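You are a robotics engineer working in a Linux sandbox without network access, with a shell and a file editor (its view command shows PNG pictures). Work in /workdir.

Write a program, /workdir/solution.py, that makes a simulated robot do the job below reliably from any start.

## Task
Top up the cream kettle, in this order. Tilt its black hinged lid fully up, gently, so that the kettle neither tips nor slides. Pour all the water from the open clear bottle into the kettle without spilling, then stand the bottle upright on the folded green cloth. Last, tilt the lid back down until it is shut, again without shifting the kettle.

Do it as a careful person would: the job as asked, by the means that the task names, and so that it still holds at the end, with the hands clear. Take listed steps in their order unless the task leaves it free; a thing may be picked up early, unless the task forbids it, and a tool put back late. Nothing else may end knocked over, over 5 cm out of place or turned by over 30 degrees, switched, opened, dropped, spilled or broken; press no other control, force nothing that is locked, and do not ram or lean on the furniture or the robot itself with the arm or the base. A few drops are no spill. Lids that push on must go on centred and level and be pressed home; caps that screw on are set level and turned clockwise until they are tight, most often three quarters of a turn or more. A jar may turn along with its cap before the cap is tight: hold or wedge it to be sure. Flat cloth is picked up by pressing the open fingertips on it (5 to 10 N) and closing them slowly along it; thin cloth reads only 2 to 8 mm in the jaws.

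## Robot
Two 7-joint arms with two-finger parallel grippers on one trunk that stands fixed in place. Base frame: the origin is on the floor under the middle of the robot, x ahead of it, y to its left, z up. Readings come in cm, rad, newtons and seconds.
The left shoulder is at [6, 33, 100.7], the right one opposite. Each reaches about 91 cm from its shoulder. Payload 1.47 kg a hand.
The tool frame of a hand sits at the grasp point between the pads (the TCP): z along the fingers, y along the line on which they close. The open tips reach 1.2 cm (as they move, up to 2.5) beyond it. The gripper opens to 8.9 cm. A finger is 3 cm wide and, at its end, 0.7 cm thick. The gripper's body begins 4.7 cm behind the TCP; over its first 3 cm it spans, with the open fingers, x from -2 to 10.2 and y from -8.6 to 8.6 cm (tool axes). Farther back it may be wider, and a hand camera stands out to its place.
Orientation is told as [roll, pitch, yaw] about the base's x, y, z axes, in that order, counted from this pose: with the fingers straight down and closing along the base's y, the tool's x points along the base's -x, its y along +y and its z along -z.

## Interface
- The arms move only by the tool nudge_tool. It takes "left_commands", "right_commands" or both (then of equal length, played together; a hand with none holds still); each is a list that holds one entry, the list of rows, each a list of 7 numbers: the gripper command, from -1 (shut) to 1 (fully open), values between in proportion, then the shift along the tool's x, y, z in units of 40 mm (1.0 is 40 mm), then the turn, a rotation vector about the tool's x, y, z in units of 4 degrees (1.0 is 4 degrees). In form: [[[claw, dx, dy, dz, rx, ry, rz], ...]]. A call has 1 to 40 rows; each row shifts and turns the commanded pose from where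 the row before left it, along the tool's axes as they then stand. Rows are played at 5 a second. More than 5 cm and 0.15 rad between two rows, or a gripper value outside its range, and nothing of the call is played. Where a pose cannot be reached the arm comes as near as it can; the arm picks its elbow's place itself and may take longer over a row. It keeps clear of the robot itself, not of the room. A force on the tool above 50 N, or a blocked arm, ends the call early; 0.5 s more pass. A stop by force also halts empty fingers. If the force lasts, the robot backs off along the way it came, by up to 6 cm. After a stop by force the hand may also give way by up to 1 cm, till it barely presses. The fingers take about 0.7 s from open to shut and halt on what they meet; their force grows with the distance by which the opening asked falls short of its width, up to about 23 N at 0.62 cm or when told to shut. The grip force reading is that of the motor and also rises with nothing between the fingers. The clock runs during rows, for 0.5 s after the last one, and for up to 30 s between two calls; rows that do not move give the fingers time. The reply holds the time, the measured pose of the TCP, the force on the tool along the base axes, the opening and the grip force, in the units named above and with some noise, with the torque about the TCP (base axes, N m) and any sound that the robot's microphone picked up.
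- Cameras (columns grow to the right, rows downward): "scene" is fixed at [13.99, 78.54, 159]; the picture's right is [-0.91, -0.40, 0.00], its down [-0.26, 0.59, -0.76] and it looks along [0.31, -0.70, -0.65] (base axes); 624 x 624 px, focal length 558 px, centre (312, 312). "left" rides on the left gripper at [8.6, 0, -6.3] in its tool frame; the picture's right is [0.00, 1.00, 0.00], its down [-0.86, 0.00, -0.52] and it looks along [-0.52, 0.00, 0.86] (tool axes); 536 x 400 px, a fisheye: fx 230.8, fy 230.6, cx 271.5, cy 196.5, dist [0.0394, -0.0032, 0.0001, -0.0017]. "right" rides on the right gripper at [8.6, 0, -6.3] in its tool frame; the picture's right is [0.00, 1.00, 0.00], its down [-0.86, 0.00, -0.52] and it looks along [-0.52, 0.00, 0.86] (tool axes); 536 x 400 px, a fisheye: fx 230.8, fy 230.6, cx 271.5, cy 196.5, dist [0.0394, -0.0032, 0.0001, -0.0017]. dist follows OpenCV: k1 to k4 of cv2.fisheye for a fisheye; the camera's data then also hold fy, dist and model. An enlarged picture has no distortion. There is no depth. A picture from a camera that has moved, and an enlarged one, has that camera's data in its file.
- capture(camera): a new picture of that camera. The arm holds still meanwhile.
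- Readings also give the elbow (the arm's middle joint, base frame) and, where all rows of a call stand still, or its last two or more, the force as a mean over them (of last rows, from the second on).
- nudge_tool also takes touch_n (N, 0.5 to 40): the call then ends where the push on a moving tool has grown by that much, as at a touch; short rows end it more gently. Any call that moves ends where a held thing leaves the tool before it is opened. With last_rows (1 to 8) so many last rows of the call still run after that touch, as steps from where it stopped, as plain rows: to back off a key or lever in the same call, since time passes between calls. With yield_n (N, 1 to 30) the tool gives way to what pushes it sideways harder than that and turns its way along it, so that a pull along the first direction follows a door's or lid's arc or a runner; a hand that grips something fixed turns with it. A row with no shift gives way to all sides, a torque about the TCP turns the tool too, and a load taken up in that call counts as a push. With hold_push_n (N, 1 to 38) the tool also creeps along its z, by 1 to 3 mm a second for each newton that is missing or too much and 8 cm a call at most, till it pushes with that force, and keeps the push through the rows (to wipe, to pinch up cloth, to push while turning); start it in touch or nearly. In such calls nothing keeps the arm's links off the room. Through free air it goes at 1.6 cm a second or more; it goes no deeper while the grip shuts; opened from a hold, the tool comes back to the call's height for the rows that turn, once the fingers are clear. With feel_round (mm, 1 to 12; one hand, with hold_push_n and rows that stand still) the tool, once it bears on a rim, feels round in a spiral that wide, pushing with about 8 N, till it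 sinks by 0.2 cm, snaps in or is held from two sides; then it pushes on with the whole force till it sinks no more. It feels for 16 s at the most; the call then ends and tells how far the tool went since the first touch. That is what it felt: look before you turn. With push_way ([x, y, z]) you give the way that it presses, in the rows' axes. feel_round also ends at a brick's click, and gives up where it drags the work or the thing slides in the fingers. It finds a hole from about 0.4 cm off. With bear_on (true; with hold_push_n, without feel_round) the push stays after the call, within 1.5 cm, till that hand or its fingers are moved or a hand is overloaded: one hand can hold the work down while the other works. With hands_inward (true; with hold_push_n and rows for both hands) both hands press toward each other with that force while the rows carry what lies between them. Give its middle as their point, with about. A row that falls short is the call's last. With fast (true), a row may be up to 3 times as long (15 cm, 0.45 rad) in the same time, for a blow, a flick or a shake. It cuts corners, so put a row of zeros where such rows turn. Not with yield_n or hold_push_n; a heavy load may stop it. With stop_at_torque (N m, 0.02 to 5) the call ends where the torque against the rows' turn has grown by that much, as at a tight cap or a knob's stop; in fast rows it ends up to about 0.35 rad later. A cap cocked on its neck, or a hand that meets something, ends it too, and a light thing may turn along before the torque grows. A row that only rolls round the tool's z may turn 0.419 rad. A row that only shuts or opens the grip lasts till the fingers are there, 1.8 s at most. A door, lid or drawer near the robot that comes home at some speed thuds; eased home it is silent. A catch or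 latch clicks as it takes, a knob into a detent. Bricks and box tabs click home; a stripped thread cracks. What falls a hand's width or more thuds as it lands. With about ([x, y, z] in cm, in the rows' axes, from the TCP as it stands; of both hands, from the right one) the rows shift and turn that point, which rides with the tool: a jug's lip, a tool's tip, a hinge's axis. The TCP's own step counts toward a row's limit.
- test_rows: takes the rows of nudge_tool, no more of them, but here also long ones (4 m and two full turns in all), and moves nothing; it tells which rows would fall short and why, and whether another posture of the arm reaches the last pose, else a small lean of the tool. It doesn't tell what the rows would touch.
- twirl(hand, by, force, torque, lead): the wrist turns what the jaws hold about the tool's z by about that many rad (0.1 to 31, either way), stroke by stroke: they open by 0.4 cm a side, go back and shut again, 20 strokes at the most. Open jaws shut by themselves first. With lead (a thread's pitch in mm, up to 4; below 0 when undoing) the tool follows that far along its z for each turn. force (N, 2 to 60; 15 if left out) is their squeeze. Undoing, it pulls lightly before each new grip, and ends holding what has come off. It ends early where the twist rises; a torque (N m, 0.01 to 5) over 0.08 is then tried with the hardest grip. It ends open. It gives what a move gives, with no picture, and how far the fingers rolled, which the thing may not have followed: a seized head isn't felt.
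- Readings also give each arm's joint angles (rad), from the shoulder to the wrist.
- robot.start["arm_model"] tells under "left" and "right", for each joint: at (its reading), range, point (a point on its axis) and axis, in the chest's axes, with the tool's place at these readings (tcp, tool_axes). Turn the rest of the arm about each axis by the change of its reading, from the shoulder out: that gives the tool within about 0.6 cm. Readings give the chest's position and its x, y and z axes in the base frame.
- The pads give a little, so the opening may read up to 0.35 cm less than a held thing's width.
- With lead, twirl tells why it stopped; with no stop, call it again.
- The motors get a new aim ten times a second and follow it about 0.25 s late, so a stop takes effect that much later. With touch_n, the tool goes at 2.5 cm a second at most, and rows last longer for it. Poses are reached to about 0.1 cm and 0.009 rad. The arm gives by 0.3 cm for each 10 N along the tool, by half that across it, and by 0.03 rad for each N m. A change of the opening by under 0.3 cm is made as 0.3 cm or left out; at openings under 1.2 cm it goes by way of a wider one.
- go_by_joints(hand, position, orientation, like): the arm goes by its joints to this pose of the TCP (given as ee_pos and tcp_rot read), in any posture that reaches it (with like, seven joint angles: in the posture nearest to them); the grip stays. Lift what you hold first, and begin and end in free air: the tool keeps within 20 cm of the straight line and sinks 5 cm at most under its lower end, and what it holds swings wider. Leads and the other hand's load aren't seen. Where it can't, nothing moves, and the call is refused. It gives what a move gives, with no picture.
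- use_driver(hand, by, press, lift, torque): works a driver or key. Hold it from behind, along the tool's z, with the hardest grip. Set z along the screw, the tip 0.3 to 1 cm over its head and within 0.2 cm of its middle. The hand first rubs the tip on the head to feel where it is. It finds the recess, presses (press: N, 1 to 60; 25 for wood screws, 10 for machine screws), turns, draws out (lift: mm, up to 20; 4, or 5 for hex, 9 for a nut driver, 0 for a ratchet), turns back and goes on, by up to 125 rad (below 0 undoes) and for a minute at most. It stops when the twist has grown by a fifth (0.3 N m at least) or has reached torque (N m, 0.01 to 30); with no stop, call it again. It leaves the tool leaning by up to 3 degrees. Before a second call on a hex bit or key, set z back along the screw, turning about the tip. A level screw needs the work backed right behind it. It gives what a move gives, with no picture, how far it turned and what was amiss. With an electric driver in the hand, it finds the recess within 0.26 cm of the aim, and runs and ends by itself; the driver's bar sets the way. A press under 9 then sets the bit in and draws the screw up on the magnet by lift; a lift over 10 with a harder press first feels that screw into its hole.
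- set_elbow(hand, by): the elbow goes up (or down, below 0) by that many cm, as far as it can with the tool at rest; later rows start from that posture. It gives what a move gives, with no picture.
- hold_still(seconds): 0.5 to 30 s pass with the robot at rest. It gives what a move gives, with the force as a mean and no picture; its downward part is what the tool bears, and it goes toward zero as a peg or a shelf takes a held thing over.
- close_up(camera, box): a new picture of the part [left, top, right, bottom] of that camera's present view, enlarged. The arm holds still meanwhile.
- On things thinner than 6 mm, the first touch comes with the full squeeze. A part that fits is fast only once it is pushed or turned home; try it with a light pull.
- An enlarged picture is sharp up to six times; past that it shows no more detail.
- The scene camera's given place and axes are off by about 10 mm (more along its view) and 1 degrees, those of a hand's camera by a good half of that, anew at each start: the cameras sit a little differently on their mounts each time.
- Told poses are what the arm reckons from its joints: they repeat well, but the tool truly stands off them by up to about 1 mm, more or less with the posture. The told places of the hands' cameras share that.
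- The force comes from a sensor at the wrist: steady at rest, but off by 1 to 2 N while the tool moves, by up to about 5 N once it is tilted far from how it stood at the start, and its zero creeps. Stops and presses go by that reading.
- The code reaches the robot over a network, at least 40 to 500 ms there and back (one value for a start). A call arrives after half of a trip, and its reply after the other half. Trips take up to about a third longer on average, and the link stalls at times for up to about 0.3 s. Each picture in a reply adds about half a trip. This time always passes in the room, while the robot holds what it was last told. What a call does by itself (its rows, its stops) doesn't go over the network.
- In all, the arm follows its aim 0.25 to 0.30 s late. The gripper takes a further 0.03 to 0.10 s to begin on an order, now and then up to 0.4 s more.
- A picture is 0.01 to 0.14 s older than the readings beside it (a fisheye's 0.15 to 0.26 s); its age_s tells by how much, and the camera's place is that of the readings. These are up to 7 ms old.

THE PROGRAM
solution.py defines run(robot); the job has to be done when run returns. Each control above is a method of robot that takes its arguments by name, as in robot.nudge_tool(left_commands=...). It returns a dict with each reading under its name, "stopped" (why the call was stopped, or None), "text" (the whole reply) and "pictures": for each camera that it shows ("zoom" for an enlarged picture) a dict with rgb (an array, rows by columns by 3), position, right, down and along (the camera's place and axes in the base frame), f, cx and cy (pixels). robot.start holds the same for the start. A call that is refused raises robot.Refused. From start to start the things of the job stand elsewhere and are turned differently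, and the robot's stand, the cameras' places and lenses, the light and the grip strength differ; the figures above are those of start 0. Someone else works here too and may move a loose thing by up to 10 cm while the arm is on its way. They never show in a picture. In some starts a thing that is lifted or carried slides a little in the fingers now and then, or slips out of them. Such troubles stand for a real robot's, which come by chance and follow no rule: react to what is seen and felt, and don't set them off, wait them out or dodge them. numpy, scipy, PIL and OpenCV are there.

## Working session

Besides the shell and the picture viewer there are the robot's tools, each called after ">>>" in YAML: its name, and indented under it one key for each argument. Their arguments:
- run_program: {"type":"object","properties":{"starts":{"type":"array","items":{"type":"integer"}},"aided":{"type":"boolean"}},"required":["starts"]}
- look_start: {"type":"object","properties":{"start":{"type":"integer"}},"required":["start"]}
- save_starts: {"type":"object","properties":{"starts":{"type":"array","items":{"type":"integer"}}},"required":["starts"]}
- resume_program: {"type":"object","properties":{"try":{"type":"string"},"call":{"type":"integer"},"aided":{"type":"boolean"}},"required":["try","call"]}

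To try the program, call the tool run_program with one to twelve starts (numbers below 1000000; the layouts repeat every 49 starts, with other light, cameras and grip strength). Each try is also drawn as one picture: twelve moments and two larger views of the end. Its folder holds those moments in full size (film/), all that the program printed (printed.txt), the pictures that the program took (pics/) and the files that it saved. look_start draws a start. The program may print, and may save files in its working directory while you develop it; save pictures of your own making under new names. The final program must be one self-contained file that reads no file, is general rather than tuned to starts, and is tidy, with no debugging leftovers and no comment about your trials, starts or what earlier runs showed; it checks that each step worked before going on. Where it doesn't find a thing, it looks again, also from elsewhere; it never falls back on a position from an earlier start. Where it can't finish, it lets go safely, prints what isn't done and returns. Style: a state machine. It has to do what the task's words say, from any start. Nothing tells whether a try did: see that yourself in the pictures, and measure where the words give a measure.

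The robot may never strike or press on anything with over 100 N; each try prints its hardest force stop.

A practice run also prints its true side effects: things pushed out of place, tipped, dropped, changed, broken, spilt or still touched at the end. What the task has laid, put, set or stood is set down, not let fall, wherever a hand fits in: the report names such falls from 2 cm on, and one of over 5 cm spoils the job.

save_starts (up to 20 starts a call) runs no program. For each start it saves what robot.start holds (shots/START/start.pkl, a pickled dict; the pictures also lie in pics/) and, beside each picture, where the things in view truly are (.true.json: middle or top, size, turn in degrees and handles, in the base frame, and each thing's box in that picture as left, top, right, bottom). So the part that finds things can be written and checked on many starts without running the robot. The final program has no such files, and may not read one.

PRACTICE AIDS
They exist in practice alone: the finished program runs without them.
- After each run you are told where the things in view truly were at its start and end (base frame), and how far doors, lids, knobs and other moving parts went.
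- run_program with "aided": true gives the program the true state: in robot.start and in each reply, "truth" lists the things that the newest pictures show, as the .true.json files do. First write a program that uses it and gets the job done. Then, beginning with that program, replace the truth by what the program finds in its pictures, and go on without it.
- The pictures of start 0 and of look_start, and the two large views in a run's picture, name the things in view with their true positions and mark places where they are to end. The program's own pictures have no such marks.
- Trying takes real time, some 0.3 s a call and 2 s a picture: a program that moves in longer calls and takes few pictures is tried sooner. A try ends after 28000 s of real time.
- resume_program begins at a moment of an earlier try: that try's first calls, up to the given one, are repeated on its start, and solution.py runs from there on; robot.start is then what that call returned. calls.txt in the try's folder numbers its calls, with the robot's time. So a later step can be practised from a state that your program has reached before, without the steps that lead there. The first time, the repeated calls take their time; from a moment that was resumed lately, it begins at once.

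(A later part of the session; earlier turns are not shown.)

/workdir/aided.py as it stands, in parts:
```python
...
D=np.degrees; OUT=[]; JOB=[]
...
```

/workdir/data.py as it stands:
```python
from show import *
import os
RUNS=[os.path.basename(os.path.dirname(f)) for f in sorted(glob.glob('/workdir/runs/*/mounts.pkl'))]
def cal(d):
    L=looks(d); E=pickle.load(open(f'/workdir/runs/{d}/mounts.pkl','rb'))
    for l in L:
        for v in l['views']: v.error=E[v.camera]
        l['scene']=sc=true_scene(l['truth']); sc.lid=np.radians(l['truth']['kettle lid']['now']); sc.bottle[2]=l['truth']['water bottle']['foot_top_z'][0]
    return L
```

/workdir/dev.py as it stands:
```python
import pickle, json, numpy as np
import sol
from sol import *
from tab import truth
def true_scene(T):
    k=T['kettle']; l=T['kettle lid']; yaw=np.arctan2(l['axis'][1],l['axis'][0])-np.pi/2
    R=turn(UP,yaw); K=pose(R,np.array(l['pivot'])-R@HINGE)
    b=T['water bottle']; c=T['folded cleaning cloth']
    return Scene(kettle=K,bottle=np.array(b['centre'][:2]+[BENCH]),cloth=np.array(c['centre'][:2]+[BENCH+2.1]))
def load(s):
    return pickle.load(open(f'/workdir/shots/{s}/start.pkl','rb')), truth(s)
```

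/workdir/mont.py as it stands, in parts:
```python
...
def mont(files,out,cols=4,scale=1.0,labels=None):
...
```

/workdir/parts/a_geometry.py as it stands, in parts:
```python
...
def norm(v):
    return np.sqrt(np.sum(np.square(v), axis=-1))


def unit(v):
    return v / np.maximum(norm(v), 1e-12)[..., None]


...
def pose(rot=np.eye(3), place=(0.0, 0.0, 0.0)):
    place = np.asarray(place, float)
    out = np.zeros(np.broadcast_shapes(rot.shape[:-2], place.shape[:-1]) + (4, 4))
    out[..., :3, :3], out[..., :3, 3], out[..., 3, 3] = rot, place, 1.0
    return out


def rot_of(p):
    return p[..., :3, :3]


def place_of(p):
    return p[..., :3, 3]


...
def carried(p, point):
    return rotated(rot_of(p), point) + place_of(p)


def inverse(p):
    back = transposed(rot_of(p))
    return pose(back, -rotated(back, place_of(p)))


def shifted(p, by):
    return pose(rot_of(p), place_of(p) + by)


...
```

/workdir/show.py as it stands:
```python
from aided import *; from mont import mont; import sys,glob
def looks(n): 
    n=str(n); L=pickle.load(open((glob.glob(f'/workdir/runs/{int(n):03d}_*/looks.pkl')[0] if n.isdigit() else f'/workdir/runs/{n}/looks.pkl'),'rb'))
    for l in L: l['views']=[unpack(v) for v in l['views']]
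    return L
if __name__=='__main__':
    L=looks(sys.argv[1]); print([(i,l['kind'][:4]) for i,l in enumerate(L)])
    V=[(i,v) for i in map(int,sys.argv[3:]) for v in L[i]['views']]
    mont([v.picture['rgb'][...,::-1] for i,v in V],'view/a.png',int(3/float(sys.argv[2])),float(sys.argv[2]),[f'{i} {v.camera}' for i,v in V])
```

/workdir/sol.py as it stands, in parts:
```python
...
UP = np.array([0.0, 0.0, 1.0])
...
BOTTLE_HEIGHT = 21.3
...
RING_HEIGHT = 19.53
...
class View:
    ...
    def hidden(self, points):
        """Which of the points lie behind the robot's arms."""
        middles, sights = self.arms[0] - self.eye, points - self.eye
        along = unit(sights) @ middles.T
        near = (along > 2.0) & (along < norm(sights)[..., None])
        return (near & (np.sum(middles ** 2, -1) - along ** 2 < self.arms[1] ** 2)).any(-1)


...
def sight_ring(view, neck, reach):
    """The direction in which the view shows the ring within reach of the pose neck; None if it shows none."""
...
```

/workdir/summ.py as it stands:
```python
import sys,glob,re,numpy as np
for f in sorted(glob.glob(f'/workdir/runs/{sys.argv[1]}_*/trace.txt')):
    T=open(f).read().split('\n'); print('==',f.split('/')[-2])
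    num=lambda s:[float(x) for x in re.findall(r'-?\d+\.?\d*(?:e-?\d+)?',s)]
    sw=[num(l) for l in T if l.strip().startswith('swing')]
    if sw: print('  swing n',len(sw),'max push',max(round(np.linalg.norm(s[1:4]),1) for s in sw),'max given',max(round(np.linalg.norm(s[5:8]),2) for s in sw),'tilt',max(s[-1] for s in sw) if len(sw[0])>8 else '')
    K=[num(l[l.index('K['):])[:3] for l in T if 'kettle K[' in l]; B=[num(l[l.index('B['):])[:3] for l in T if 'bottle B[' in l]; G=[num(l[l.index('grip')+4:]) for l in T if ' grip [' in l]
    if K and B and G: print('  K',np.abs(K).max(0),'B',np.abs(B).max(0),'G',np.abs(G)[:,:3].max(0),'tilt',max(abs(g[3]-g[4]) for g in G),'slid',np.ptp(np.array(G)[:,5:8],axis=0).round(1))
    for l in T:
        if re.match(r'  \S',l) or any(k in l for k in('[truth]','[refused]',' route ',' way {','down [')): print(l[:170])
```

```bash
cd /workdir && OMP_NUM_THREADS=1 python summ.py 028
```

```text
== 028_start15
  swing n 56 max push 3.6 max given 0.57 tilt 0.0
  K [0.16 0.25 0.13] B [0.1  0.11 0.21] G [0.12 0.09 0.66] tilt 1.0 slid [0.1 0.  0.9]
    lid way {spin:2.5 lean:-0.4 slip:0. score:0.99 hand:right} 
  no standing bottle is to be seen
  no standing bottle is to be seen
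  no standing bottle is to be seen
    take way {facing:-0.75 score:1. hand:left pour:{facing:-0.98 veer:-1.55 wary:0.71 score:1. hand:left}} [-0.6  0.   9.3] 
    stand way {facing:-0.66 score:0.99 hand:left} [59.5 32.5 78. ] 
    route left [-1.74  1.37  1.85  2.33 -1.11  0.32 -0.13] [-1.78  1.27  1.84  2.35 -0.94  0.24 -0.25] 
    down [-0.03  0.1  -0.  ] 
    lid way {spin:2.49 lean:-0.4 slip:0. score:0.95 hand:right} 
== 028_start16
  swing n 46 max push 2.9 max given 0.17 tilt 0.0
  K [0.32 0.22 0.07] B [0.16 0.11 0.36] G [1.44 0.07 4.47] tilt 11.0 slid [2.  0.  4.7]
    lid way {spin:-1.64 lean:-0.93 slip:0. score:1. hand:right} 
    route right [-2.14  1.34  2.04  2.38  0.21  0.57  0.47] [-2.23  1.16  2.05  2.35  0.53  0.64  0.24] 
    take way {facing:-0.62 score:1. hand:right pour:{facing:-1.36 veer:-0.16 wary:0.64 score:1. hand:right}} [-0.6  0.   9.3] 
  the bottle has slid in the fingers
  the bottle has slid in the fingers
  the bottle has slid in the fingers
    stand way {facing:0.03 score:1. hand:right} [70.5 21.  78. ] 
    down [-0.09 -0.04  0.33] 
   [truth] 371.5 water bottle moved [70.8, 21.0, 88.8] -> [71.6, 21.0, 88.7] 0
    lid way {spin:-1.68 lean:-0.99 slip:0. score:1. hand:right} 
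== 028_start17
  swing n 51 max push 3.2 max given 0.52 tilt 0.0
  K [0.2  0.29 0.07] B [0.14 0.2  0.32] G [0.32 0.09 0.52] tilt 1.0 slid [0.3 0.  0.5]
    lid way {spin:-2.04 lean:0.59 slip:0. score:1. hand:right} 
    take way {facing:0.73 score:1. hand:left pour:{facing:-0.49 veer:-1.4 wary:0. score:1. hand:left}} [-0.6  0.   9.3] 
    stand way {facing:0.9 score:1. hand:left} [61. 43. 78.] 
    down [-0.02  0.07  0.21] 
    lid way {spin:-2.09 lean:0.6 slip:0. score:1. hand:right} 
== 028_start18
  swing n 27 max push 3.1 max given 0.18 tilt 0.0
  K [0.38 0.13 0.04] B [0.19 0.13 0.16] G [0.22 0.05 0.29] tilt 2.0 slid [0.7 0.  0.8]
    lid way {spin:-2.04 lean:1.07 slip:0. score:1. hand:right} 
    take way {facing:0.56 score:1. hand:left pour:{facing:-0.3 veer:-1.38 wary:0.01 score:1. hand:left}} [-0.6  0.   9.3] 
    stand way {facing:-0.38 score:1. hand:left} [59.5 44.  78. ] 
  the left arm was stopped: stopped (left hand): the held thing left the tool; the commanded pose is now the measured one
   [truth] 279.9 water bottle moved [85.2, -7.9, 81.5] -> [84.2, -5.9, 79.2] 90
  no standing bottle is to be seen
  no standing bottle is to be seen
  no standing bottle is to be seen
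  no standing bottle is to be seen
  no standing bottle is to be seen
  not everything was found
  no standing bottle is to be seen
  no standing bottle is to be seen
  no standing bottle is to be seen
  no standing bottle is to be seen
  no standing bottle is to be seen
  not everything was found
  no standing bottle is to be seen
  no standing bottle is to be seen
  no standing bottle is to be seen
  no standing bottle is to be seen
  no standing bottle is to be seen
  not everything was found
  no standing bottle is to be seen
  no standing bottle is to be seen
  no standing bottle is to be seen
  no standing bottle is to be seen
  no standing bottle is to be seen
  not everything was found
    route right [ 0.2  -0.8  -0.96  1.87  0.58  1.67 -1.18] [ 0.05 -0.65 -0.95  1.85  0.7   1.78 -1.29] 
  no standing bottle is to be seen
  no standing bottle is to be seen
  no standing bottle is to be seen
  no standing bottle is to be seen
    route right [ 0.2  -0.79 -0.96  1.87  0.58  1.67 -1.19] [ 0.04 -0.65 -0.95  1.85  0.7   1.78 -1.3 ] 
  no standing bottle is to be seen
  not everything was found
== 028_start19
  swing n 46 max push 3.3 max given 0.39 tilt 0.0
  K [0.34 0.29 0.1 ] B [0.08 0.07 0.19] G [0.34 0.1  0.71] tilt 3.0 slid [0.8 0.  1.5]
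    lid way {spin:-2.98 lean:0.4 slip:0. score:1. hand:right} 
    take way {facing:0.09 score:1. hand:left pour:{facing:-0.43 veer:-1.45 wary:0.09 score:1. hand:left}} [-0.6  0.   9.3] 
  the bottle has slid in the fingers
    stand way {facing:1.05 score:1. hand:left} [54.  44.5 78. ] 
    down [-0.07  0.03  0.84] 
    lid way {spin:-2.92 lean:0.4 slip:0. score:1. hand:right} 
== 028_start20
  swing n 50 max push 3.3 max given 0.42 tilt 0.0
  K [0.21 0.46 0.08] B [0.13 0.23 0.31] G [0.2  0.07 0.58] tilt 1.0 slid [0.1 0.  0.7]
    lid way {spin:-2.71 lean:0.4 slip:0. score:1. hand:right} 
    take way {facing:0.93 score:0.97 hand:left pour:{facing:-0.42 veer:-1.43 wary:0.01 score:1. hand:left}} [-0.6  0.   9.3] 
    stand way {facing:0.6 score:1. hand:left} [57.  22.5 78. ] 
    down [0.05 0.05 0.08] 
    lid way {spin:-2.68 lean:0.39 slip:0. score:1. hand:right} 
== 028_start23
  swing n 40 max push 2.8 max given 0.14 tilt 2.0
  K [0.12 0.17 0.24] B [0.12 0.19 0.09] G [0.39 0.07 0.55] tilt 1.0 slid [0.3 0.  1. ]
    lid way {spin:-0.32 lean:0.34 slip:0. score:1. hand:right} 
    take way {facing:0.22 score:0.99 hand:left pour:{facing:-0.37 veer:-1.6 wary:0.46 score:0.99 hand:left}} [-0.6  0.   9.3] 
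    stand way {facing:-0.5 score:1. hand:left} [56. 39. 78.] 
    down [ 0.12 -0.05  0.29] 
    lid way {spin:-0.27 lean:0.35 slip:0. score:1. hand:right} 
== 028_start24
  swing n 42 max push 3.0 max given 0.23 tilt 2.0
  K [0.14 0.19 0.16] B [0.14 0.09 0.37] G [0.39 0.08 0.39] tilt 2.0 slid [0.5 0.  0.9]
    lid way {spin:-1.65 lean:-0.95 slip:0. score:1. hand:right} 
  the right arm has taken another posture than it was to
    lid way {spin:-1.64 lean:-0.83 slip:0. score:1. hand:right} 
    take way {facing:-0.48 score:1. hand:right pour:{facing:-0.97 veer:-0.38 wary:1. score:1. hand:right}} [-0.6  0.   9.3] 
    stand way {facing:0.69 score:1. hand:right} [54.  22.5 78. ] 
  no clear route for the right arm
    stand way {facing:0.66 score:1. hand:right} [54.  22.5 78. ] 
    down [0.19 0.   0.11] 
    lid way {spin:-1.63 lean:-0.88 slip:0. score:1. hand:right} 
== 028_start25
  swing n 45 max push 3.2 max given 0.16 tilt 0.0
  K [0.22 0.51 0.12] B [0.16 0.12 0.33] G [0.44 0.05 0.59] tilt 1.0 slid [0.4 0.  1.8]
    lid way {spin:-1.59 lean:1.11 slip:0. score:1. hand:right} 
    take way {facing:0.15 score:1. hand:left pour:{facing:-0.17 veer:-1.56 wary:0. score:1. hand:left}} [-0.6  0.   9.3] 
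    stand way {facing:0.96 score:1. hand:left} [56.5 38.5 78. ] 
    down [-0.03 -0.17  0.11] 
    lid way {spin:-1.5 lean:1.11 slip:0. score:1. hand:right} 
== 028_start26
  swing n 53 max push 3.1 max given 0.37 tilt 0.0
  K [0.11 0.3  0.1 ] B [0.07 0.07 0.18] G [0.13 0.1  0.38] tilt 0.0 slid [0.1 0.  0.2]
    lid way {spin:-1.63 lean:0.63 slip:0. score:1. hand:right} 
    take way {facing:0.14 score:1. hand:left pour:{facing:-0.21 veer:-1.5 wary:0.02 score:1. hand:left}} [-0.6  0.   9.3] 
    stand way {facing:0.46 score:1. hand:left} [64. 26. 78.] 
    down [0.09 0.08 0.17] 
    lid way {spin:-1.7 lean:0.67 slip:0. score:1. hand:right} 
== 028_start27
  swing n 48 max push 2.9 max given 0.31 tilt 0.0
  K [0.25 0.27 0.1 ] B [0.11 0.08 0.09] G [0.13 0.26 0.67] tilt 1.0 slid [0.2 0.  0.5]
    lid way {spin:2.16 lean:1.15 slip:0. score:1. hand:right} 
    take way {facing:0.63 score:1. hand:left pour:{facing:-1.16 veer:1.53 wary:0.29 score:1. hand:left}} [-0.6  0.   9.3] 
    stand way {facing:-0.85 score:1. hand:left} [56. 32. 78.] 
    down [-0.03  0.05  0.04] 
    lid way {spin:2.11 lean:1.14 slip:0. score:1. hand:right} 
== 028_start29
  swing n 48 max push 7.6 max given 0.43 tilt 0.0
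  K [0.19 0.49 0.16] B [0.2  0.16 0.68] G [0.34 0.07 0.98] tilt 1.0 slid [0.4 0.  0.9]
    lid way {spin:2.46 lean:0.39 slip:0. score:1. hand:right} 
    take way {facing:-0.2 score:1. hand:right pour:{facing:1.28 veer:-0.07 wary:0.32 score:1. hand:right}} [-0.6  0.   9.3] 
    stand way {facing:0.83 score:1. hand:right} [49.5 25.  78. ] 
    down [-0.04 -0.1   0.73] 
    lid way {spin:2.45 lean:0.39 slip:0. score:1. hand:right} 
```

```bash
cd /workdir && for d in 028_start16 028_start18 028_start19; do echo == $d; grep -n " grip \|s: " runs/$d/trace.txt | cut -c1-150; done
```

```text
== 028_start16
1:0 s: survey the bench
3:54 s: see what is left to do
5:54 s: tilt the lid up
38:173 s: see what is left to do
40:188 s: take the bottle
47:    eye 11 grip [0.07 0.03 0.34] tilt 0/0 grip [-0.64  0.    9.32]
48:247 s: pour the water into the kettle
49:    eye 12 grip [ 0.21 -0.06  0.41] tilt 0/0 grip [-0.64  0.    9.32]
50:    eye 13 grip [-0.02  0.06 -1.49] tilt 0/0 grip [-0.56  0.   11.05]
53:249 s: get clear
54:251 s: see what is left to do
56:251 s: pour the water into the kettle
57:    eye 16 grip [ 0.16  0.04 -2.88] tilt 0/0 grip [-0.62  0.   12.56]
58:    eye 17 grip [ 0.36 -0.02 -4.09] tilt 1/0 grip [-0.82  0.   13.76]
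60:    eye 19 grip [ 1.4   0.03 -2.25] tilt 37/31 grip [-1.77  0.   11.94]
63:269 s: get clear
64:274 s: see what is left to do
66:274 s: pour the water into the kettle
67:    eye 22 grip [-0.22 -0.01 -4.4 ] tilt 5/7 grip [-0.24  0.   14.04]
68:    eye 23 grip [-0.23 -0.   -4.47] tilt 0/2 grip [-0.24  0.   14.04]
70:    eye 25 grip [ 0.88 -0.04 -2.13] tilt 39/30 grip [-1.26  0.   11.75]
73:290 s: get clear
74:296 s: see what is left to do
76:296 s: pour the water into the kettle
77:    eye 28 grip [ 0.9   0.04 -2.11] tilt 0/9 grip [-1.26  0.   11.75]
78:    eye 29 grip [ 0.88  0.04 -2.08] tilt 0/9 grip [-1.26  0.   11.75]
80:    eye 31 grip [ 1.11 -0.04 -3.12] tilt 32/23 grip [-1.46  0.   12.72]
82:    eye 33 grip [ 1.44 -0.01 -1.46] tilt 58/48 grip [-1.75  0.   11.  ]
84:    eye 35 grip [ 1.42  0.01 -1.45] tilt 120/109 grip [-1.75  0.   11.  ]
85:350 s: stand the bottle down
86:    eye 36 grip [ 1.37  0.02 -1.37] tilt 0/11 grip [-1.75  0.   11.  ]
88:    eye 37 grip [-0.37 -0.05 -0.  ] tilt 7/11 grip [-0.04  0.    9.61]
90:    eye 39 grip [-0.49 -0.07  0.16] tilt 1/5 grip [0.2  0.   9.86]
94:386 s: see what is left to do
96:399 s: tilt the lid shut
120:485 s: see what is left to do
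== 028_start18
1:0 s: survey the bench
3:48 s: see what is left to do
5:48 s: tilt the lid up
37:157 s: see what is left to do
39:164 s: take the bottle
46:    eye 11 grip [ 0.16  0.03 -0.18] tilt 0/0 grip [-0.65  0.    9.35]
47:223 s: pour the water into the kettle
48:    eye 12 grip [ 0.16  0.01 -0.24] tilt 0/1 grip [-0.5   0.    9.46]
49:    eye 13 grip [ 0.11 -0.03  0.21] tilt 1/0 grip [-0.42  0.    9.12]
51:    eye 15 grip [ 0.19 -0.   -0.02] tilt 31/31 grip [-0.53  0.    9.29]
53:    eye 17 grip [-0.14  0.05 -0.07] tilt 57/56 grip [-0.    0.    9.89]
55:    eye 19 grip [-0.15  0.04  0.29] tilt 120/120 grip [-0.04  0.    9.53]
56:275 s: stand the bottle down
57:    eye 20 grip [-0.22 -0.    0.17] tilt 0/2 grip [0.09 0.   9.7 ]
60:280 s: get clear
62:286 s: see what is left to do
74:370 s: get clear
75:370 s: see what is left to do
87:464 s: get clear
88:464 s: see what is left to do
100:564 s: get clear
101:564 s: see what is left to do
113:660 s: get clear
114:660 s: see what is left to do
128:761 s: get clear
== 028_start19
1:0 s: survey the bench
3:58 s: see what is left to do
5:58 s: tilt the lid up
32:168 s: see what is left to do
34:177 s: take the bottle
41:    eye 11 grip [0.05 0.02 0.19] tilt 0/0 grip [-0.61  0.    9.36]
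42:246 s: pour the water into the kettle
43:    eye 12 grip [0.01 0.02 0.33] tilt 1/1 grip [-0.37  0.    9.52]
44:    eye 13 grip [-0.11  0.03  0.27] tilt 2/3 grip [-0.1  0.  10.1]
46:    eye 15 grip [-0.28  0.03  0.06] tilt 31/31 grip [ 0.17  0.   10.87]
49:257 s: get clear
50:263 s: see what is left to do
52:263 s: pour the water into the kettle
53:    eye 18 grip [-0.31  0.09  0.26] tilt 0/2 grip [ 0.17  0.   10.72]
54:    eye 19 grip [-0.29  0.01  0.32] tilt 0/2 grip [ 0.14  0.   10.59]
56:    eye 21 grip [-0.27  0.04  0.02] tilt 31/31 grip [ 0.13  0.   10.87]
58:    eye 23 grip [-0.34  0.1   0.48] tilt 58/58 grip [ 0.2   0.   10.37]
60:    eye 25 grip [-0.33  0.01  0.64] tilt 120/120 grip [ 0.22  0.   10.25]
61:328 s: stand the bottle down
62:    eye 26 grip [-0.29 -0.02  0.31] tilt 0/2 grip [ 0.15  0.   10.62]
64:    eye 27 grip [-0.18 -0.04  0.71] tilt 0/3 grip [ 0.15  0.   10.62]
66:    eye 29 grip [-0.11  0.01  0.66] tilt 0/3 grip [ 0.15  0.   10.62]
69:372 s: see what is left to do
71:384 s: tilt the lid shut
100:491 s: see what is left to do
```

```bash
cd /workdir && OMP_NUM_THREADS=1 python show.py 028_start16 0.5 11 12 13 16 19 >/dev/null; ls runs/028_start16 runs/028_start16/pics | head -40
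```

```text
runs/028_start16:
calls.txt
film
film.png
log.pkl
looks.pkl
mounts.pkl
pics
printed.txt
solution.py
trace.txt

runs/028_start16/pics:
000_left.json
000_left.png
000_right.json
000_right.png
000_scene.json
000_scene.png
018_left.json
018_left.png
027_left.json
027_left.png
035_left.json
035_left.png
039_right.json
039_right.png
047_right.json
047_right.png
055_right.json
055_right.png
057_scene.json
057_scene.png
058_left.json
058_left.png
060_right.json
060_right.png
061_scene.json
061_scene.png
062_zoom.json
```

View /workdir/view/a.png

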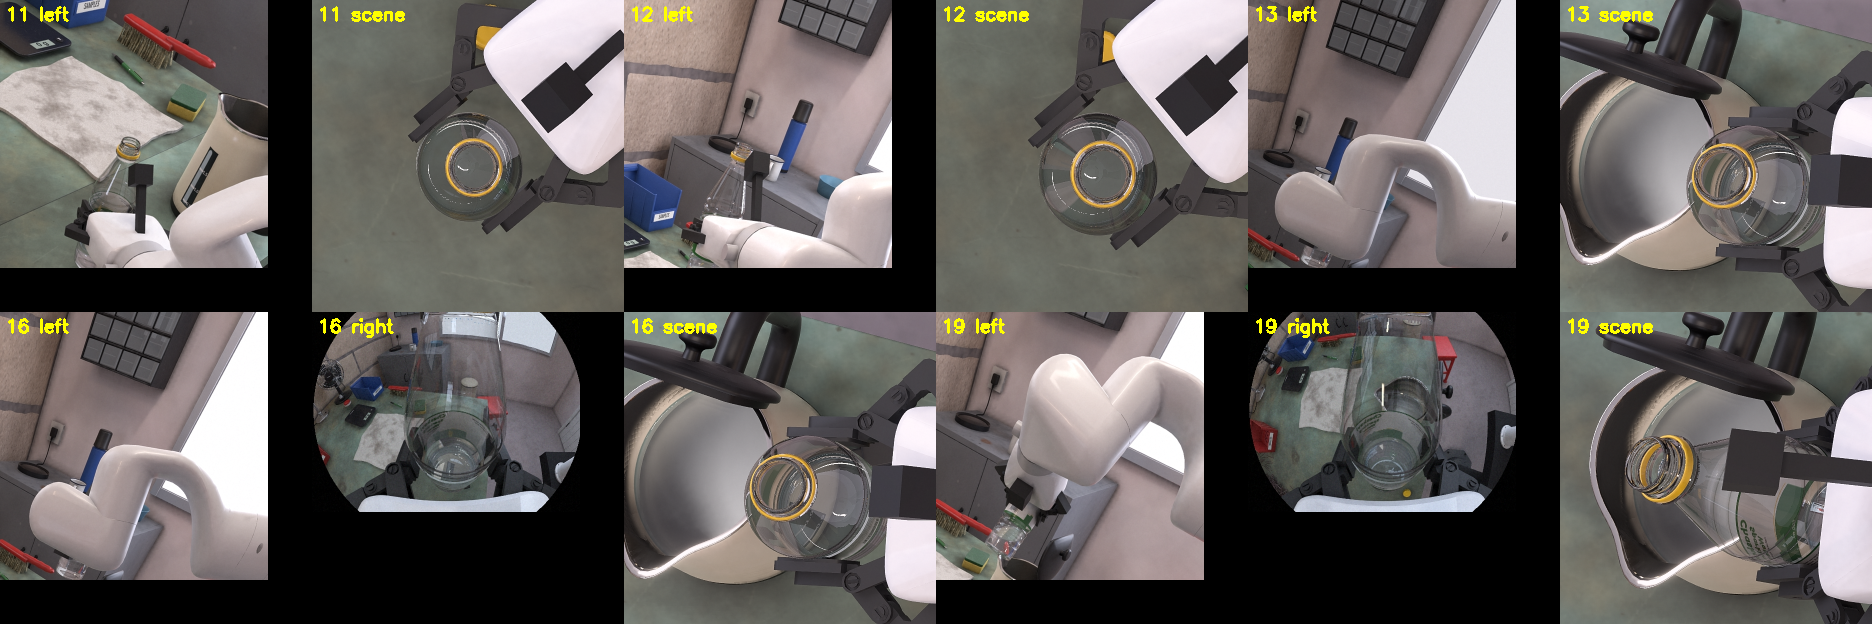

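```bash
cd /workdir && cat > gs.py <<'EOF'
"""collect all ring sightings of the grip looks"""
from data import *
out=[]
for d in RUNS:
    if d[:3] not in('026','028'): continue
    L=cal(d); g0=None
    for i,l in enumerate(L):
        t=l['truth']['water bottle']
        if l['kind']=='bottle': g0=None
        if l['kind']=='grip':
            tool,grip=l['args']
            if g0 is None: g0=grip
            b=tool@inverse(g0); b=shifted(b,t['centre']-carried(b,BOTTLE_HEIGHT/2*UP))
            neck=b@pose(place=RING_HEIGHT*UP); S=[]
            for v in l['views']:
                s=sight_ring(v,neck,3.5); S.append(dict(cam=v.camera,eye=v.eye,sight=s,hidden=bool(v.hidden(place_of(neck)))))
            out.append(dict(run=d,i=i,tool=tool,g0=g0,neck=neck,tilt=t['tilt'],centre=np.array(t['centre']),S=S))
pickle.dump(out,open('gs.pkl','wb'))
EOF
OMP_NUM_THREADS=1 python gs.py; cat > gs2.py <<'EOF'
from aided import *
np.set_printoptions(suppress=True,precision=2,linewidth=200)
O=pickle.load(open('gs.pkl','rb')); last=None
for o in O:
    n=o['neck']; tn=D(np.arccos(min(1,n[2,2]))); s=''
    for v in o['S']:
        r=place_of(n)-v['eye']
        if v['sight'] is None: s+=f" | {v['cam'][0]} --{'h' if v['hidden'] else ' '}"; continue
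        res=rot_of(n).T@(v['sight']*(r@v['sight'])-r)
        s+=f" | {v['cam'][0]} {norm(res):.2f} d{norm(r):.0f} a{D(np.arccos(abs(unit(r)@n[:3,2]))):.0f}"
    if last!=o['run']: print(o['run']); last=o['run']
    print('  ',o['i'],f"t{tn:.0f}/{o['tilt']} z{n[2,3]:.0f}",s)
EOF
python gs2.py
```

```text
026_start10
   11 t0/0 z97  | r 0.14 d80 a60 | s 0.24 d92 a16
   12 t0/0 z123  | r 0.20 d71 a78 | s 0.24 d67 a22
   13 t0/0 z124  | r 0.20 d68 a78 | s 0.18 d66 a19
   15 t31/31 z113  | r 0.26 d68 a56 | s 0.01 d77 a41
   17 t57/57 z106  | r 0.39 d70 a52 | s 0.21 d84 a65
   19 t120/120 z101  | r 0.56 d71 a85 | s 0.29 d88 a53
   20 t0/0 z123  | r 0.22 d68 a77 | s 0.21 d67 a19
   21 t0/0 z111  | r --  | s 0.24 d81 a23
   23 t0/0 z100  | r 0.13 d102 a68 | s 0.34 d92 a20
026_start11
   11 t0/0 z97  | l 0.35 d5 a87 | r 0.23 d81 a59 | s 0.10 d86 a5
   12 t0/0 z124  | l 0.35 d5 a86 | r --h | s 0.20 d60 a7
   13 t0/0 z124  | l 0.51 d5 a87 | r 0.21 d75 a79 | s 0.15 d62 a17
   15 t32/32 z113  | l 0.45 d5 a87 | r 0.27 d75 a56 | s 0.16 d73 a45
   17 t57/57 z106  | l 0.42 d5 a86 | r 0.52 d77 a51 | s 0.29 d80 a70
   19 t120/120 z102  | l 0.57 d5 a85 | r 0.71 d78 a82 | s 0.30 d85 a48
   20 t0/0 z123  | l 0.45 d5 a86 | r 0.17 d75 a78 | s 0.22 d62 a17
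   21 t0/0 z111  | l 0.35 d5 a86 | r 0.27 d93 a73 | s 0.13 d76 a19
   23 t0/0 z101  | l 0.35 d5 a86 | r 0.27 d97 a67 | s 0.06 d86 a17
026_start12
   11 t0/0 z97  | l 0.15 d83 a61 | s 0.25 d100 a3
   12 t0/0 z123  | l 0.25 d74 a78 | s 0.35 d74 a4
   13 t0/1 z125  | l 0.08 d112 a83 | s 0.50 d80 a25
   15 t32/32 z114  | l 0.06 d109 a47 | s 0.49 d88 a14
   17 t57/57 z107  | l 0.15 d109 a22 | s 0.43 d94 a41
   19 t120/120 z103  | l 0.55 d108 a52 | s 0.69 d98 a74
   20 t0/0 z124  | l 0.13 d112 a83 | s 0.48 d80 a25
   21 t1/0 z111  | l 0.06 d56 a61 | s 0.25 d94 a24
   23 t0/0 z100  | l 0.06 d62 a52 | s 0.22 d104 a22
026_start13
   14 t0/0 z97  | l 0.28 d5 a87 | r 0.26 d87 a62 | s 0.26 d104 a5
   15 t0/0 z123  | l 0.41 d5 a87 | r 0.45 d78 a79 | s 0.35 d78 a6
   16 t0/0 z124  | l 0.43 d5 a87 | r 0.32 d52 a74 | s 0.27 d84 a24
   18 t31/31 z113  | l 0.31 d5 a87 | r 0.17 d51 a33 | s 0.08 d95 a44
   20 t58/57 z106  | l 0.26 d5 a87 | r 0.08 d53 a18 | s 0.10 d102 a67
   22 t120/119 z102  | l 0.51 d5 a85 | r 0.50 d54 a74 | s 0.30 d106 a53
   23 t0/1 z124  | l 0.41 d4 a86 | r 0.35 d52 a74 | s 0.28 d84 a24
   24 t1/0 z111  | l 0.35 d4 a79 | r 0.35 d104 a75 | s 0.35 d96 a20
   26 t1/0 z100  | l 0.34 d4 a80 | r 0.41 d107 a69 | s 0.40 d106 a18
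026_start14
   11 t0/0 z97  | l 0.44 d89 a63 | s 0.16 d104 a55
   12 t0/0 z123  | l 0.45 d81 a80 | s 0.15 d91 a69
   13 t0/1 z126  | l 0.45 d107 a84 | s 0.23 d112 a74
   15 t32/32 z116  | l 0.39 d103 a46 | s 0.15 d111 a37
   17 t57/57 z108  | l 0.31 d103 a16 | s 0.11 d112 a10
   19 t120/120 z104  | l 0.57 d101 a50 | s 0.47 d111 a59
   20 t0/1 z126  | l 0.29 d107 a83 | s 0.23 d112 a74
   21 t0/1 z111  | l 0.37 d61 a64 | s 0.10 d72 a51
   23 t0/0 z100  | l 0.30 d66 a55 | s 0.10 d79 a44
026_start5
   13 t0/0 z97  | l --  | r 0.15 d79 a59 | s 0.21 d99 a50
   14 t0/0 z123  | l --  | r 0.14 d70 a77 | s 0.34 d85 a64
   15 t0/1 z124  | r 0.20 d54 a73 | s 0.34 d65 a55
   17 t31/31 z113  | r 0.22 d55 a45 | s 0.01 d68 a15
   19 t57/57 z106  | r 0.46 d58 a41 | s 0.23 d72 a18
   21 t120/120 z102  | r 0.67 d59 a85 | s 0.48 d73 a84
   22 t0/1 z123  | r 0.28 d54 a73 | s 0.30 d65 a55
   23 t0/0 z111  | r --h | s 0.43 d122 a66
   25 t1/0 z100  | r --h | s 0.34 d127 a62
026_start7
   11 t0/0 z97  | l 0.53 d4 a81 | r 0.25 d80 a59 | s 0.14 d93 a5
   12 t0/0 z123  | l 0.51 d4 a82 | r 0.50 d70 a77 | s 0.28 d67 a7
   13 t0/0 z124  | l 0.35 d4 a82 | r 0.50 d54 a74 | s 0.06 d70 a19
   15 t32/31 z113  | l 0.48 d4 a82 | r 0.20 d53 a34 | s 0.26 d81 a45
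   17 t57/57 z106  | l 0.51 d4 a82 | r 0.08 d56 a21 | s 0.35 d88 a69
   19 t120/120 z102  | l 0.56 d4 a81 | r 0.43 d56 a75 | s 0.40 d92 a48
   20 t0/0 z124  | l 0.35 d4 a82 | r 0.53 d54 a75 | s 0.06 d70 a19
   21 t0/0 z111  | l 0.38 d4 a83 | r 0.28 d96 a73 | s 0.46 d87 a25
   23 t1/0 z100  | l 0.41 d4 a82 | r 0.28 d99 a67 | s 0.43 d97 a21
026_start8
   11 t1/1 z97  | l 0.35 d81 a60 | s 0.15 d93 a38
   12 t0/0 z123  | l 0.50 d71 a77 | s 0.25 d74 a50
   13 t0/0 z123  | l 0.40 d91 a80 | s 0.28 d92 a59
   15 t32/32 z113  | l 0.51 d98 a79 | s 0.30 d101 a84
   17 t57/57 z105  | l 0.45 d101 a60 | s 0.32 d107 a75
   19 t120/120 z101  | l --  | s -- 
   20 t0/0 z123  | l 0.47 d91 a80 | s 0.35 d92 a59
   21 t0/0 z111  | l 0.35 d60 a63 | s 0.10 d72 a34
   23 t0/0 z100  | l 0.38 d66 a54 | s 0.08 d81 a29
028_start15
   14 t0/1 z97  | r 0.08 d86 a62 | s 0.06 d88 a38
   15 t0/0 z123  | r 0.06 d77 a79 | s 0.13 d70 a52
   16 t0/0 z125  | r 0.15 d75 a80
   18 t32/32 z115  | r 0.22 d72 a41 | s 0.31 d68 a19
   20 t57/57 z108  | r 0.23 d73 a16 | s 0.40 d73 a30
   22 t120/120 z104  | r 0.71 d73 a60 | s 0.60 d75 a89
   23 t0/1 z125  | r 0.10 d75 a79
   24 t0/0 z111  | r 0.08 d97 a75 | s 0.15 d94 a55
   26 t0/0 z101  | r 0.08 d100 a68 | s 0.15 d101 a49
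028_start16
   11 t0/0 z97  | l 0.36 d83 a60 | s 0.53 d108 a2
   12 t0/0 z123  | l --  | s 0.87 d83 a2
   13 t0/0 z125  | l --h | s 0.95 d82 a12
   16 t0/0 z125  | l --h | r --  | s 0.97 d82 a12
   17 t0/0 z129  | l --h | r --  | s 0.95 d78 a12
   19 t31/31 z120  | l --h | r --  | s 0.87 d89 a46
   22 t7/7 z129  | l --h | r --  | s 1.03 d78 a5
   23 t2/2 z131  | l --h | r --  | s 1.01 d76 a11
   25 t30/30 z120  | l --h | r --  | s 0.81 d89 a46
   28 t9/9 z129  | l --h | r --  | s 1.08 d78 a4
   29 t9/9 z127  | l --h | r --  | s 1.08 d80 a4
   31 t23/23 z117  | l --h | r --  | s 0.75 d91 a37
   33 t47/48 z111  | l --h | r --  | s 0.70 d98 a63
   35 t109/109 z105  | l --h | r --  | s --h
   36 t11/11 z126  | l --h | r --  | s 1.01 d81 a4
   37 t11/11 z113  | l 0.30 d58 a56 | r --  | s 0.60 d97 a20
   39 t4/5 z100  | l 0.33 d66 a51 | s 0.37 d109 a15
028_start17
   11 t0/0 z98  | r 0.20 d88 a63 | s 0.28 d130 a63
   12 t0/1 z123  | r 0.42 d80 a79 | s 0.35 d121 a73
   13 t0/0 z123  | r 0.15 d49 a73 | s 0.28 d84 a66
   15 t32/31 z113  | r 0.17 d49 a35 | s 0.08 d84 a27
   17 t57/57 z106  | r 0.27 d52 a26 | s 0.08 d87 a4
   19 t120/120 z101  | r 0.52 d53 a80 | s 0.36 d87 a70
   20 t0/0 z123  | r 0.20 d49 a72 | s 0.20 d84 a66
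   21 t0/0 z111  | r --  | s 0.40 d147 a72
   23 t1/1 z100  | r 0.28 d109 a69 | s 0.35 d151 a67
028_start18
   11 t0/0 z97  | r 0.23 d85 a61 | s 0.10 d106 a26
   12 t0/1 z124  | r 0.17 d76 a79 | s 0.15 d84 a33
   13 t0/0 z124  | r 0.21 d66 a77 | s 0.28 d72 a14
   15 t31/31 z113  | r 0.16 d65 a47 | s 0.22 d81 a23
   17 t57/56 z105  | r 0.35 d67 a37 | s 0.49 d89 a50
   19 t120/120 z101  | r 0.45 d68 a78 | s 0.50 d93 a64
   20 t2/2 z123  | r 0.57 d66 a78 | s 0.52 d72 a13
028_start19
   11 t0/0 z97  | r 0.15 d82 a60 | s 0.27 d110 a60
   12 t0/1 z123  | r 0.35 d73 a78 | s 0.39 d100 a72
   13 t0/3 z123  | r 0.30 d49 a71 | s 0.55 d73 a65
   15 t32/31 z113  | r 0.50 d50 a37 | s 0.76 d74 a25
   18 t2/2 z124  | l --  | r 0.59 d49 a73 | s 0.83 d73 a66
   19 t2/2 z125  | l --  | r 0.61 d50 a74 | s 0.83 d73 a66
   21 t31/31 z114  | l --  | r 0.49 d50 a36 | s 0.69 d73 a27
   23 t58/58 z107  | l --  | r 0.68 d52 a24 | s 0.76 d76 a7
   25 t120/120 z103  | l --  | r 0.95 d54 a78 | s 0.91 d77 a72
   26 t2/2 z124  | r 0.61 d50 a74 | s 0.83 d73 a66
   27 t2/3 z111  | l --  | r --  | s -- 
   29 t2/3 z100  | l --  | r --h | s -- 
028_start20
   11 t0/0 z97  | r 0.08 d75 a58 | s 0.13 d96 a18
   12 t0/0 z123  | l --  | r --  | s 0.22 d71 a24
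   13 t0/0 z123  | l --  | r 0.30 d55 a75 | s 0.35 d65 a4
   15 t31/31 z113  | r 0.22 d54 a36 | s 0.17 d76 a33
   17 t57/57 z106  | l --  | r 0.41 d56 a22 | s 0.31 d83 a61
   19 t120/120 z101  | r 0.70 d57 a75 | s 0.36 d88 a55
   20 t0/0 z123  | r 0.30 d55 a74 | s 0.35 d66 a4
   21 t0/0 z111  | r 0.10 d87 a73 | s 0.28 d88 a29
   23 t0/0 z100  | r 0.08 d91 a65 | s 0.20 d98 a25
028_start23
   11 t0/0 z97  | r 0.30 d97 a65 | s 0.08 d135 a4
   12 t0/0 z124  | r 0.36 d90 a80 | s 0.08 d109 a4
   13 t0/0 z125  | r 0.15 d72 a79 | s 0.22 d112 a16
   15 t31/32 z115  | r 0.36 d70 a43 | s 0.26 d123 a43
   17 t57/57 z107  | r 0.39 d72 a24 | s 0.38 d130 a68
   19 t120/120 z103  | r 0.68 d72 a66 | s 0.26 d135 a49
   20 t1/1 z125  | r 0.36 d73 a80 | s 0.06 d112 a16
   21 t1/1 z112  | r 0.46 d103 a75 | s 0.30 d123 a11
   23 t0/1 z101  | r 0.51 d107 a69 | s 0.23 d134 a10
028_start24
   12 t0/0 z96  | l 0.37 d80 a58 | r 0.10 d6 a61 | s 0.08 d89 a11
   13 t0/1 z121  | l 0.50 d70 a76 | r 0.16 d6 a57 | s -- 
   14 t2/0 z125  | l 0.52 d101 a81 | r 0.33 d6 a52
   16 t33/31 z115  | l 0.57 d98 a49 | r 0.30 d6 a52 | s 0.17 d75 a10
   18 t59/56 z107  | l 0.38 d99 a31 | r 0.21 d6 a51 | s 0.08 d81 a38
   20 t121/119 z103  | l --  | r --  | s --h
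   21 t2/1 z125  | l 0.57 d101 a82 | r 0.37 d6 a53
   23 t2/1 z126  | l 0.57 d101 a82 | r 0.37 d6 a53
   24 t2/1 z111  | l 0.55 d50 a57 | r 0.30 d6 a52 | s 0.13 d78 a22
   26 t1/1 z100  | l 0.51 d57 a48 | r 0.38 d6 a53 | s 0.20 d88 a20
028_start25
   11 t0/1 z97  | l 0.57 d6 a81 | r 0.32 d84 a61 | s 0.20 d100 a5
   12 t0/0 z123  | l 0.51 d6 a82 | r 0.45 d75 a78 | s 0.35 d74 a6
   13 t0/0 z123  | l 0.51 d6 a82 | r 0.40 d53 a73 | s -- 
   15 t32/32 z113  | l 0.59 d6 a82 | r 0.15 d52 a34 | s 0.39 d91 a54
   17 t57/57 z105  | l 0.60 d6 a82 | r 0.31 d55 a24 | s 0.36 d99 a78
   19 t120/120 z102  | l 0.70 d6 a80 | r 0.58 d56 a77 | s 0.36 d103 a39
   20 t0/0 z123  | l 0.54 d5 a81 | r 0.37 d52 a73 | s 0.17 d80 a22
   21 t0/1 z110  | l 0.23 d5 a70 | r --  | s 0.35 d92 a19
   23 t1/0 z101  | l 0.41 d5 a69 | r --h | s 0.28 d101 a18
028_start26
   11 t0/0 z97  | l 0.35 d5 a80 | r 0.18 d86 a62 | s 0.35 d106 a1
   12 t0/0 z123  | l 0.25 d5 a80 | r 0.08 d78 a79 | s 0.41 d80 a0
   13 t0/0 z123  | l 0.30 d5 a80 | r --  | s 0.41 d81 a7
   15 t31/31 z113  | l 0.37 d5 a80 | r 0.08 d77 a46 | s 0.20 d92 a38
   17 t57/57 z106  | l 0.42 d5 a80 | r 0.22 d78 a30 | s 0.06 d99 a64
   19 t120/120 z102  | l 0.63 d5 a78 | r --  | s 0.08 d103 a52
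   20 t0/0 z123  | l 0.30 d5 a80 | r --  | s 0.35 d81 a7
   21 t0/0 z111  | l --  | r 0.20 d93 a74 | s 0.34 d94 a10
   23 t0/0 z100  | l 0.30 d5 a80 | r 0.20 d96 a67 | s 0.20 d104 a9
028_start27
   11 t0/1 z97  | r 0.15 d82 a60 | s 0.06 d99 a4
   12 t0/1 z123  | r 0.06 d72 a79 | s 0.06 d73 a6
   13 t0/0 z124  | r 0.25 d30 a64 | s 0.06 d92 a38
   15 t31/31 z114  | r 0.31 d40 a84 | s 0.24 d100 a38
   17 t57/57 z106  | r 0.44 d46 a76 | s 0.48 d106 a55
   19 t119/119 z103  | r --  | s 0.73 d109 a70
   20 t1/1 z124  | r 0.27 d30 a63 | s 0.15 d93 a40
   21 t1/0 z111  | r 0.06 d96 a74 | s 0.20 d86 a10
   23 t1/0 z101  | r 0.08 d99 a68 | s 0.14 d97 a9
028_start29
   11 t0/0 z97  | l 0.22 d77 a58 | r 1.02 d5 a71 | s 0.01 d95 a35
   12 t0/1 z123  | l 0.32 d67 a77 | r 1.02 d5 a70 | s 0.17 d76 a46
   13 t0/0 z124  | l 0.30 d103 a82 | r 1.02 d5 a70 | s 0.23 d108 a62
   15 t32/32 z114  | l 0.16 d100 a53 | r 1.08 d5 a69 | s 0.08 d109 a30
   17 t57/56 z106  | l 0.11 d101 a39 | r 1.09 d5 a69 | s 0.20 d112 a23
   19 t119/119 z103  | l --  | r 1.14 d5 a69 | s -- 
   20 t0/0 z124  | l 0.44 d103 a82 | r 1.09 d5 a69 | s 0.30 d108 a62
   21 t0/1 z111  | l 0.26 d46 a54 | r 1.06 d5 a70 | s -- 
   23 t0/1 z100  | l 0.15 d53 a44 | r 0.99 d5 a70 | s 0.06 d81 a21
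```

```bash
cd /workdir && cat > o1.py <<'EOF'
from data import *
ims=[];labs=[]
for d,i,c in (('028_start29',13,'right'),('028_start25',13,'left'),('026_start7',13,'left'),('026_start11',13,'left'),('028_start24',14,'right'),('028_start19',19,'left'),('026_start5',13,'left'),('028_start26',13,'left'),('028_start18',10,'left')):
    L=cal(d); v=[v for v in L[i]['views'] if v.camera==c]
    if v: ims.append(v[0].picture['rgb'][...,::-1]); labs.append(d)
mont(ims,'view/a.png',3,1.0,labs)
EOF
OMP_NUM_THREADS=1 python o1.py
```

```text
(no output)
```

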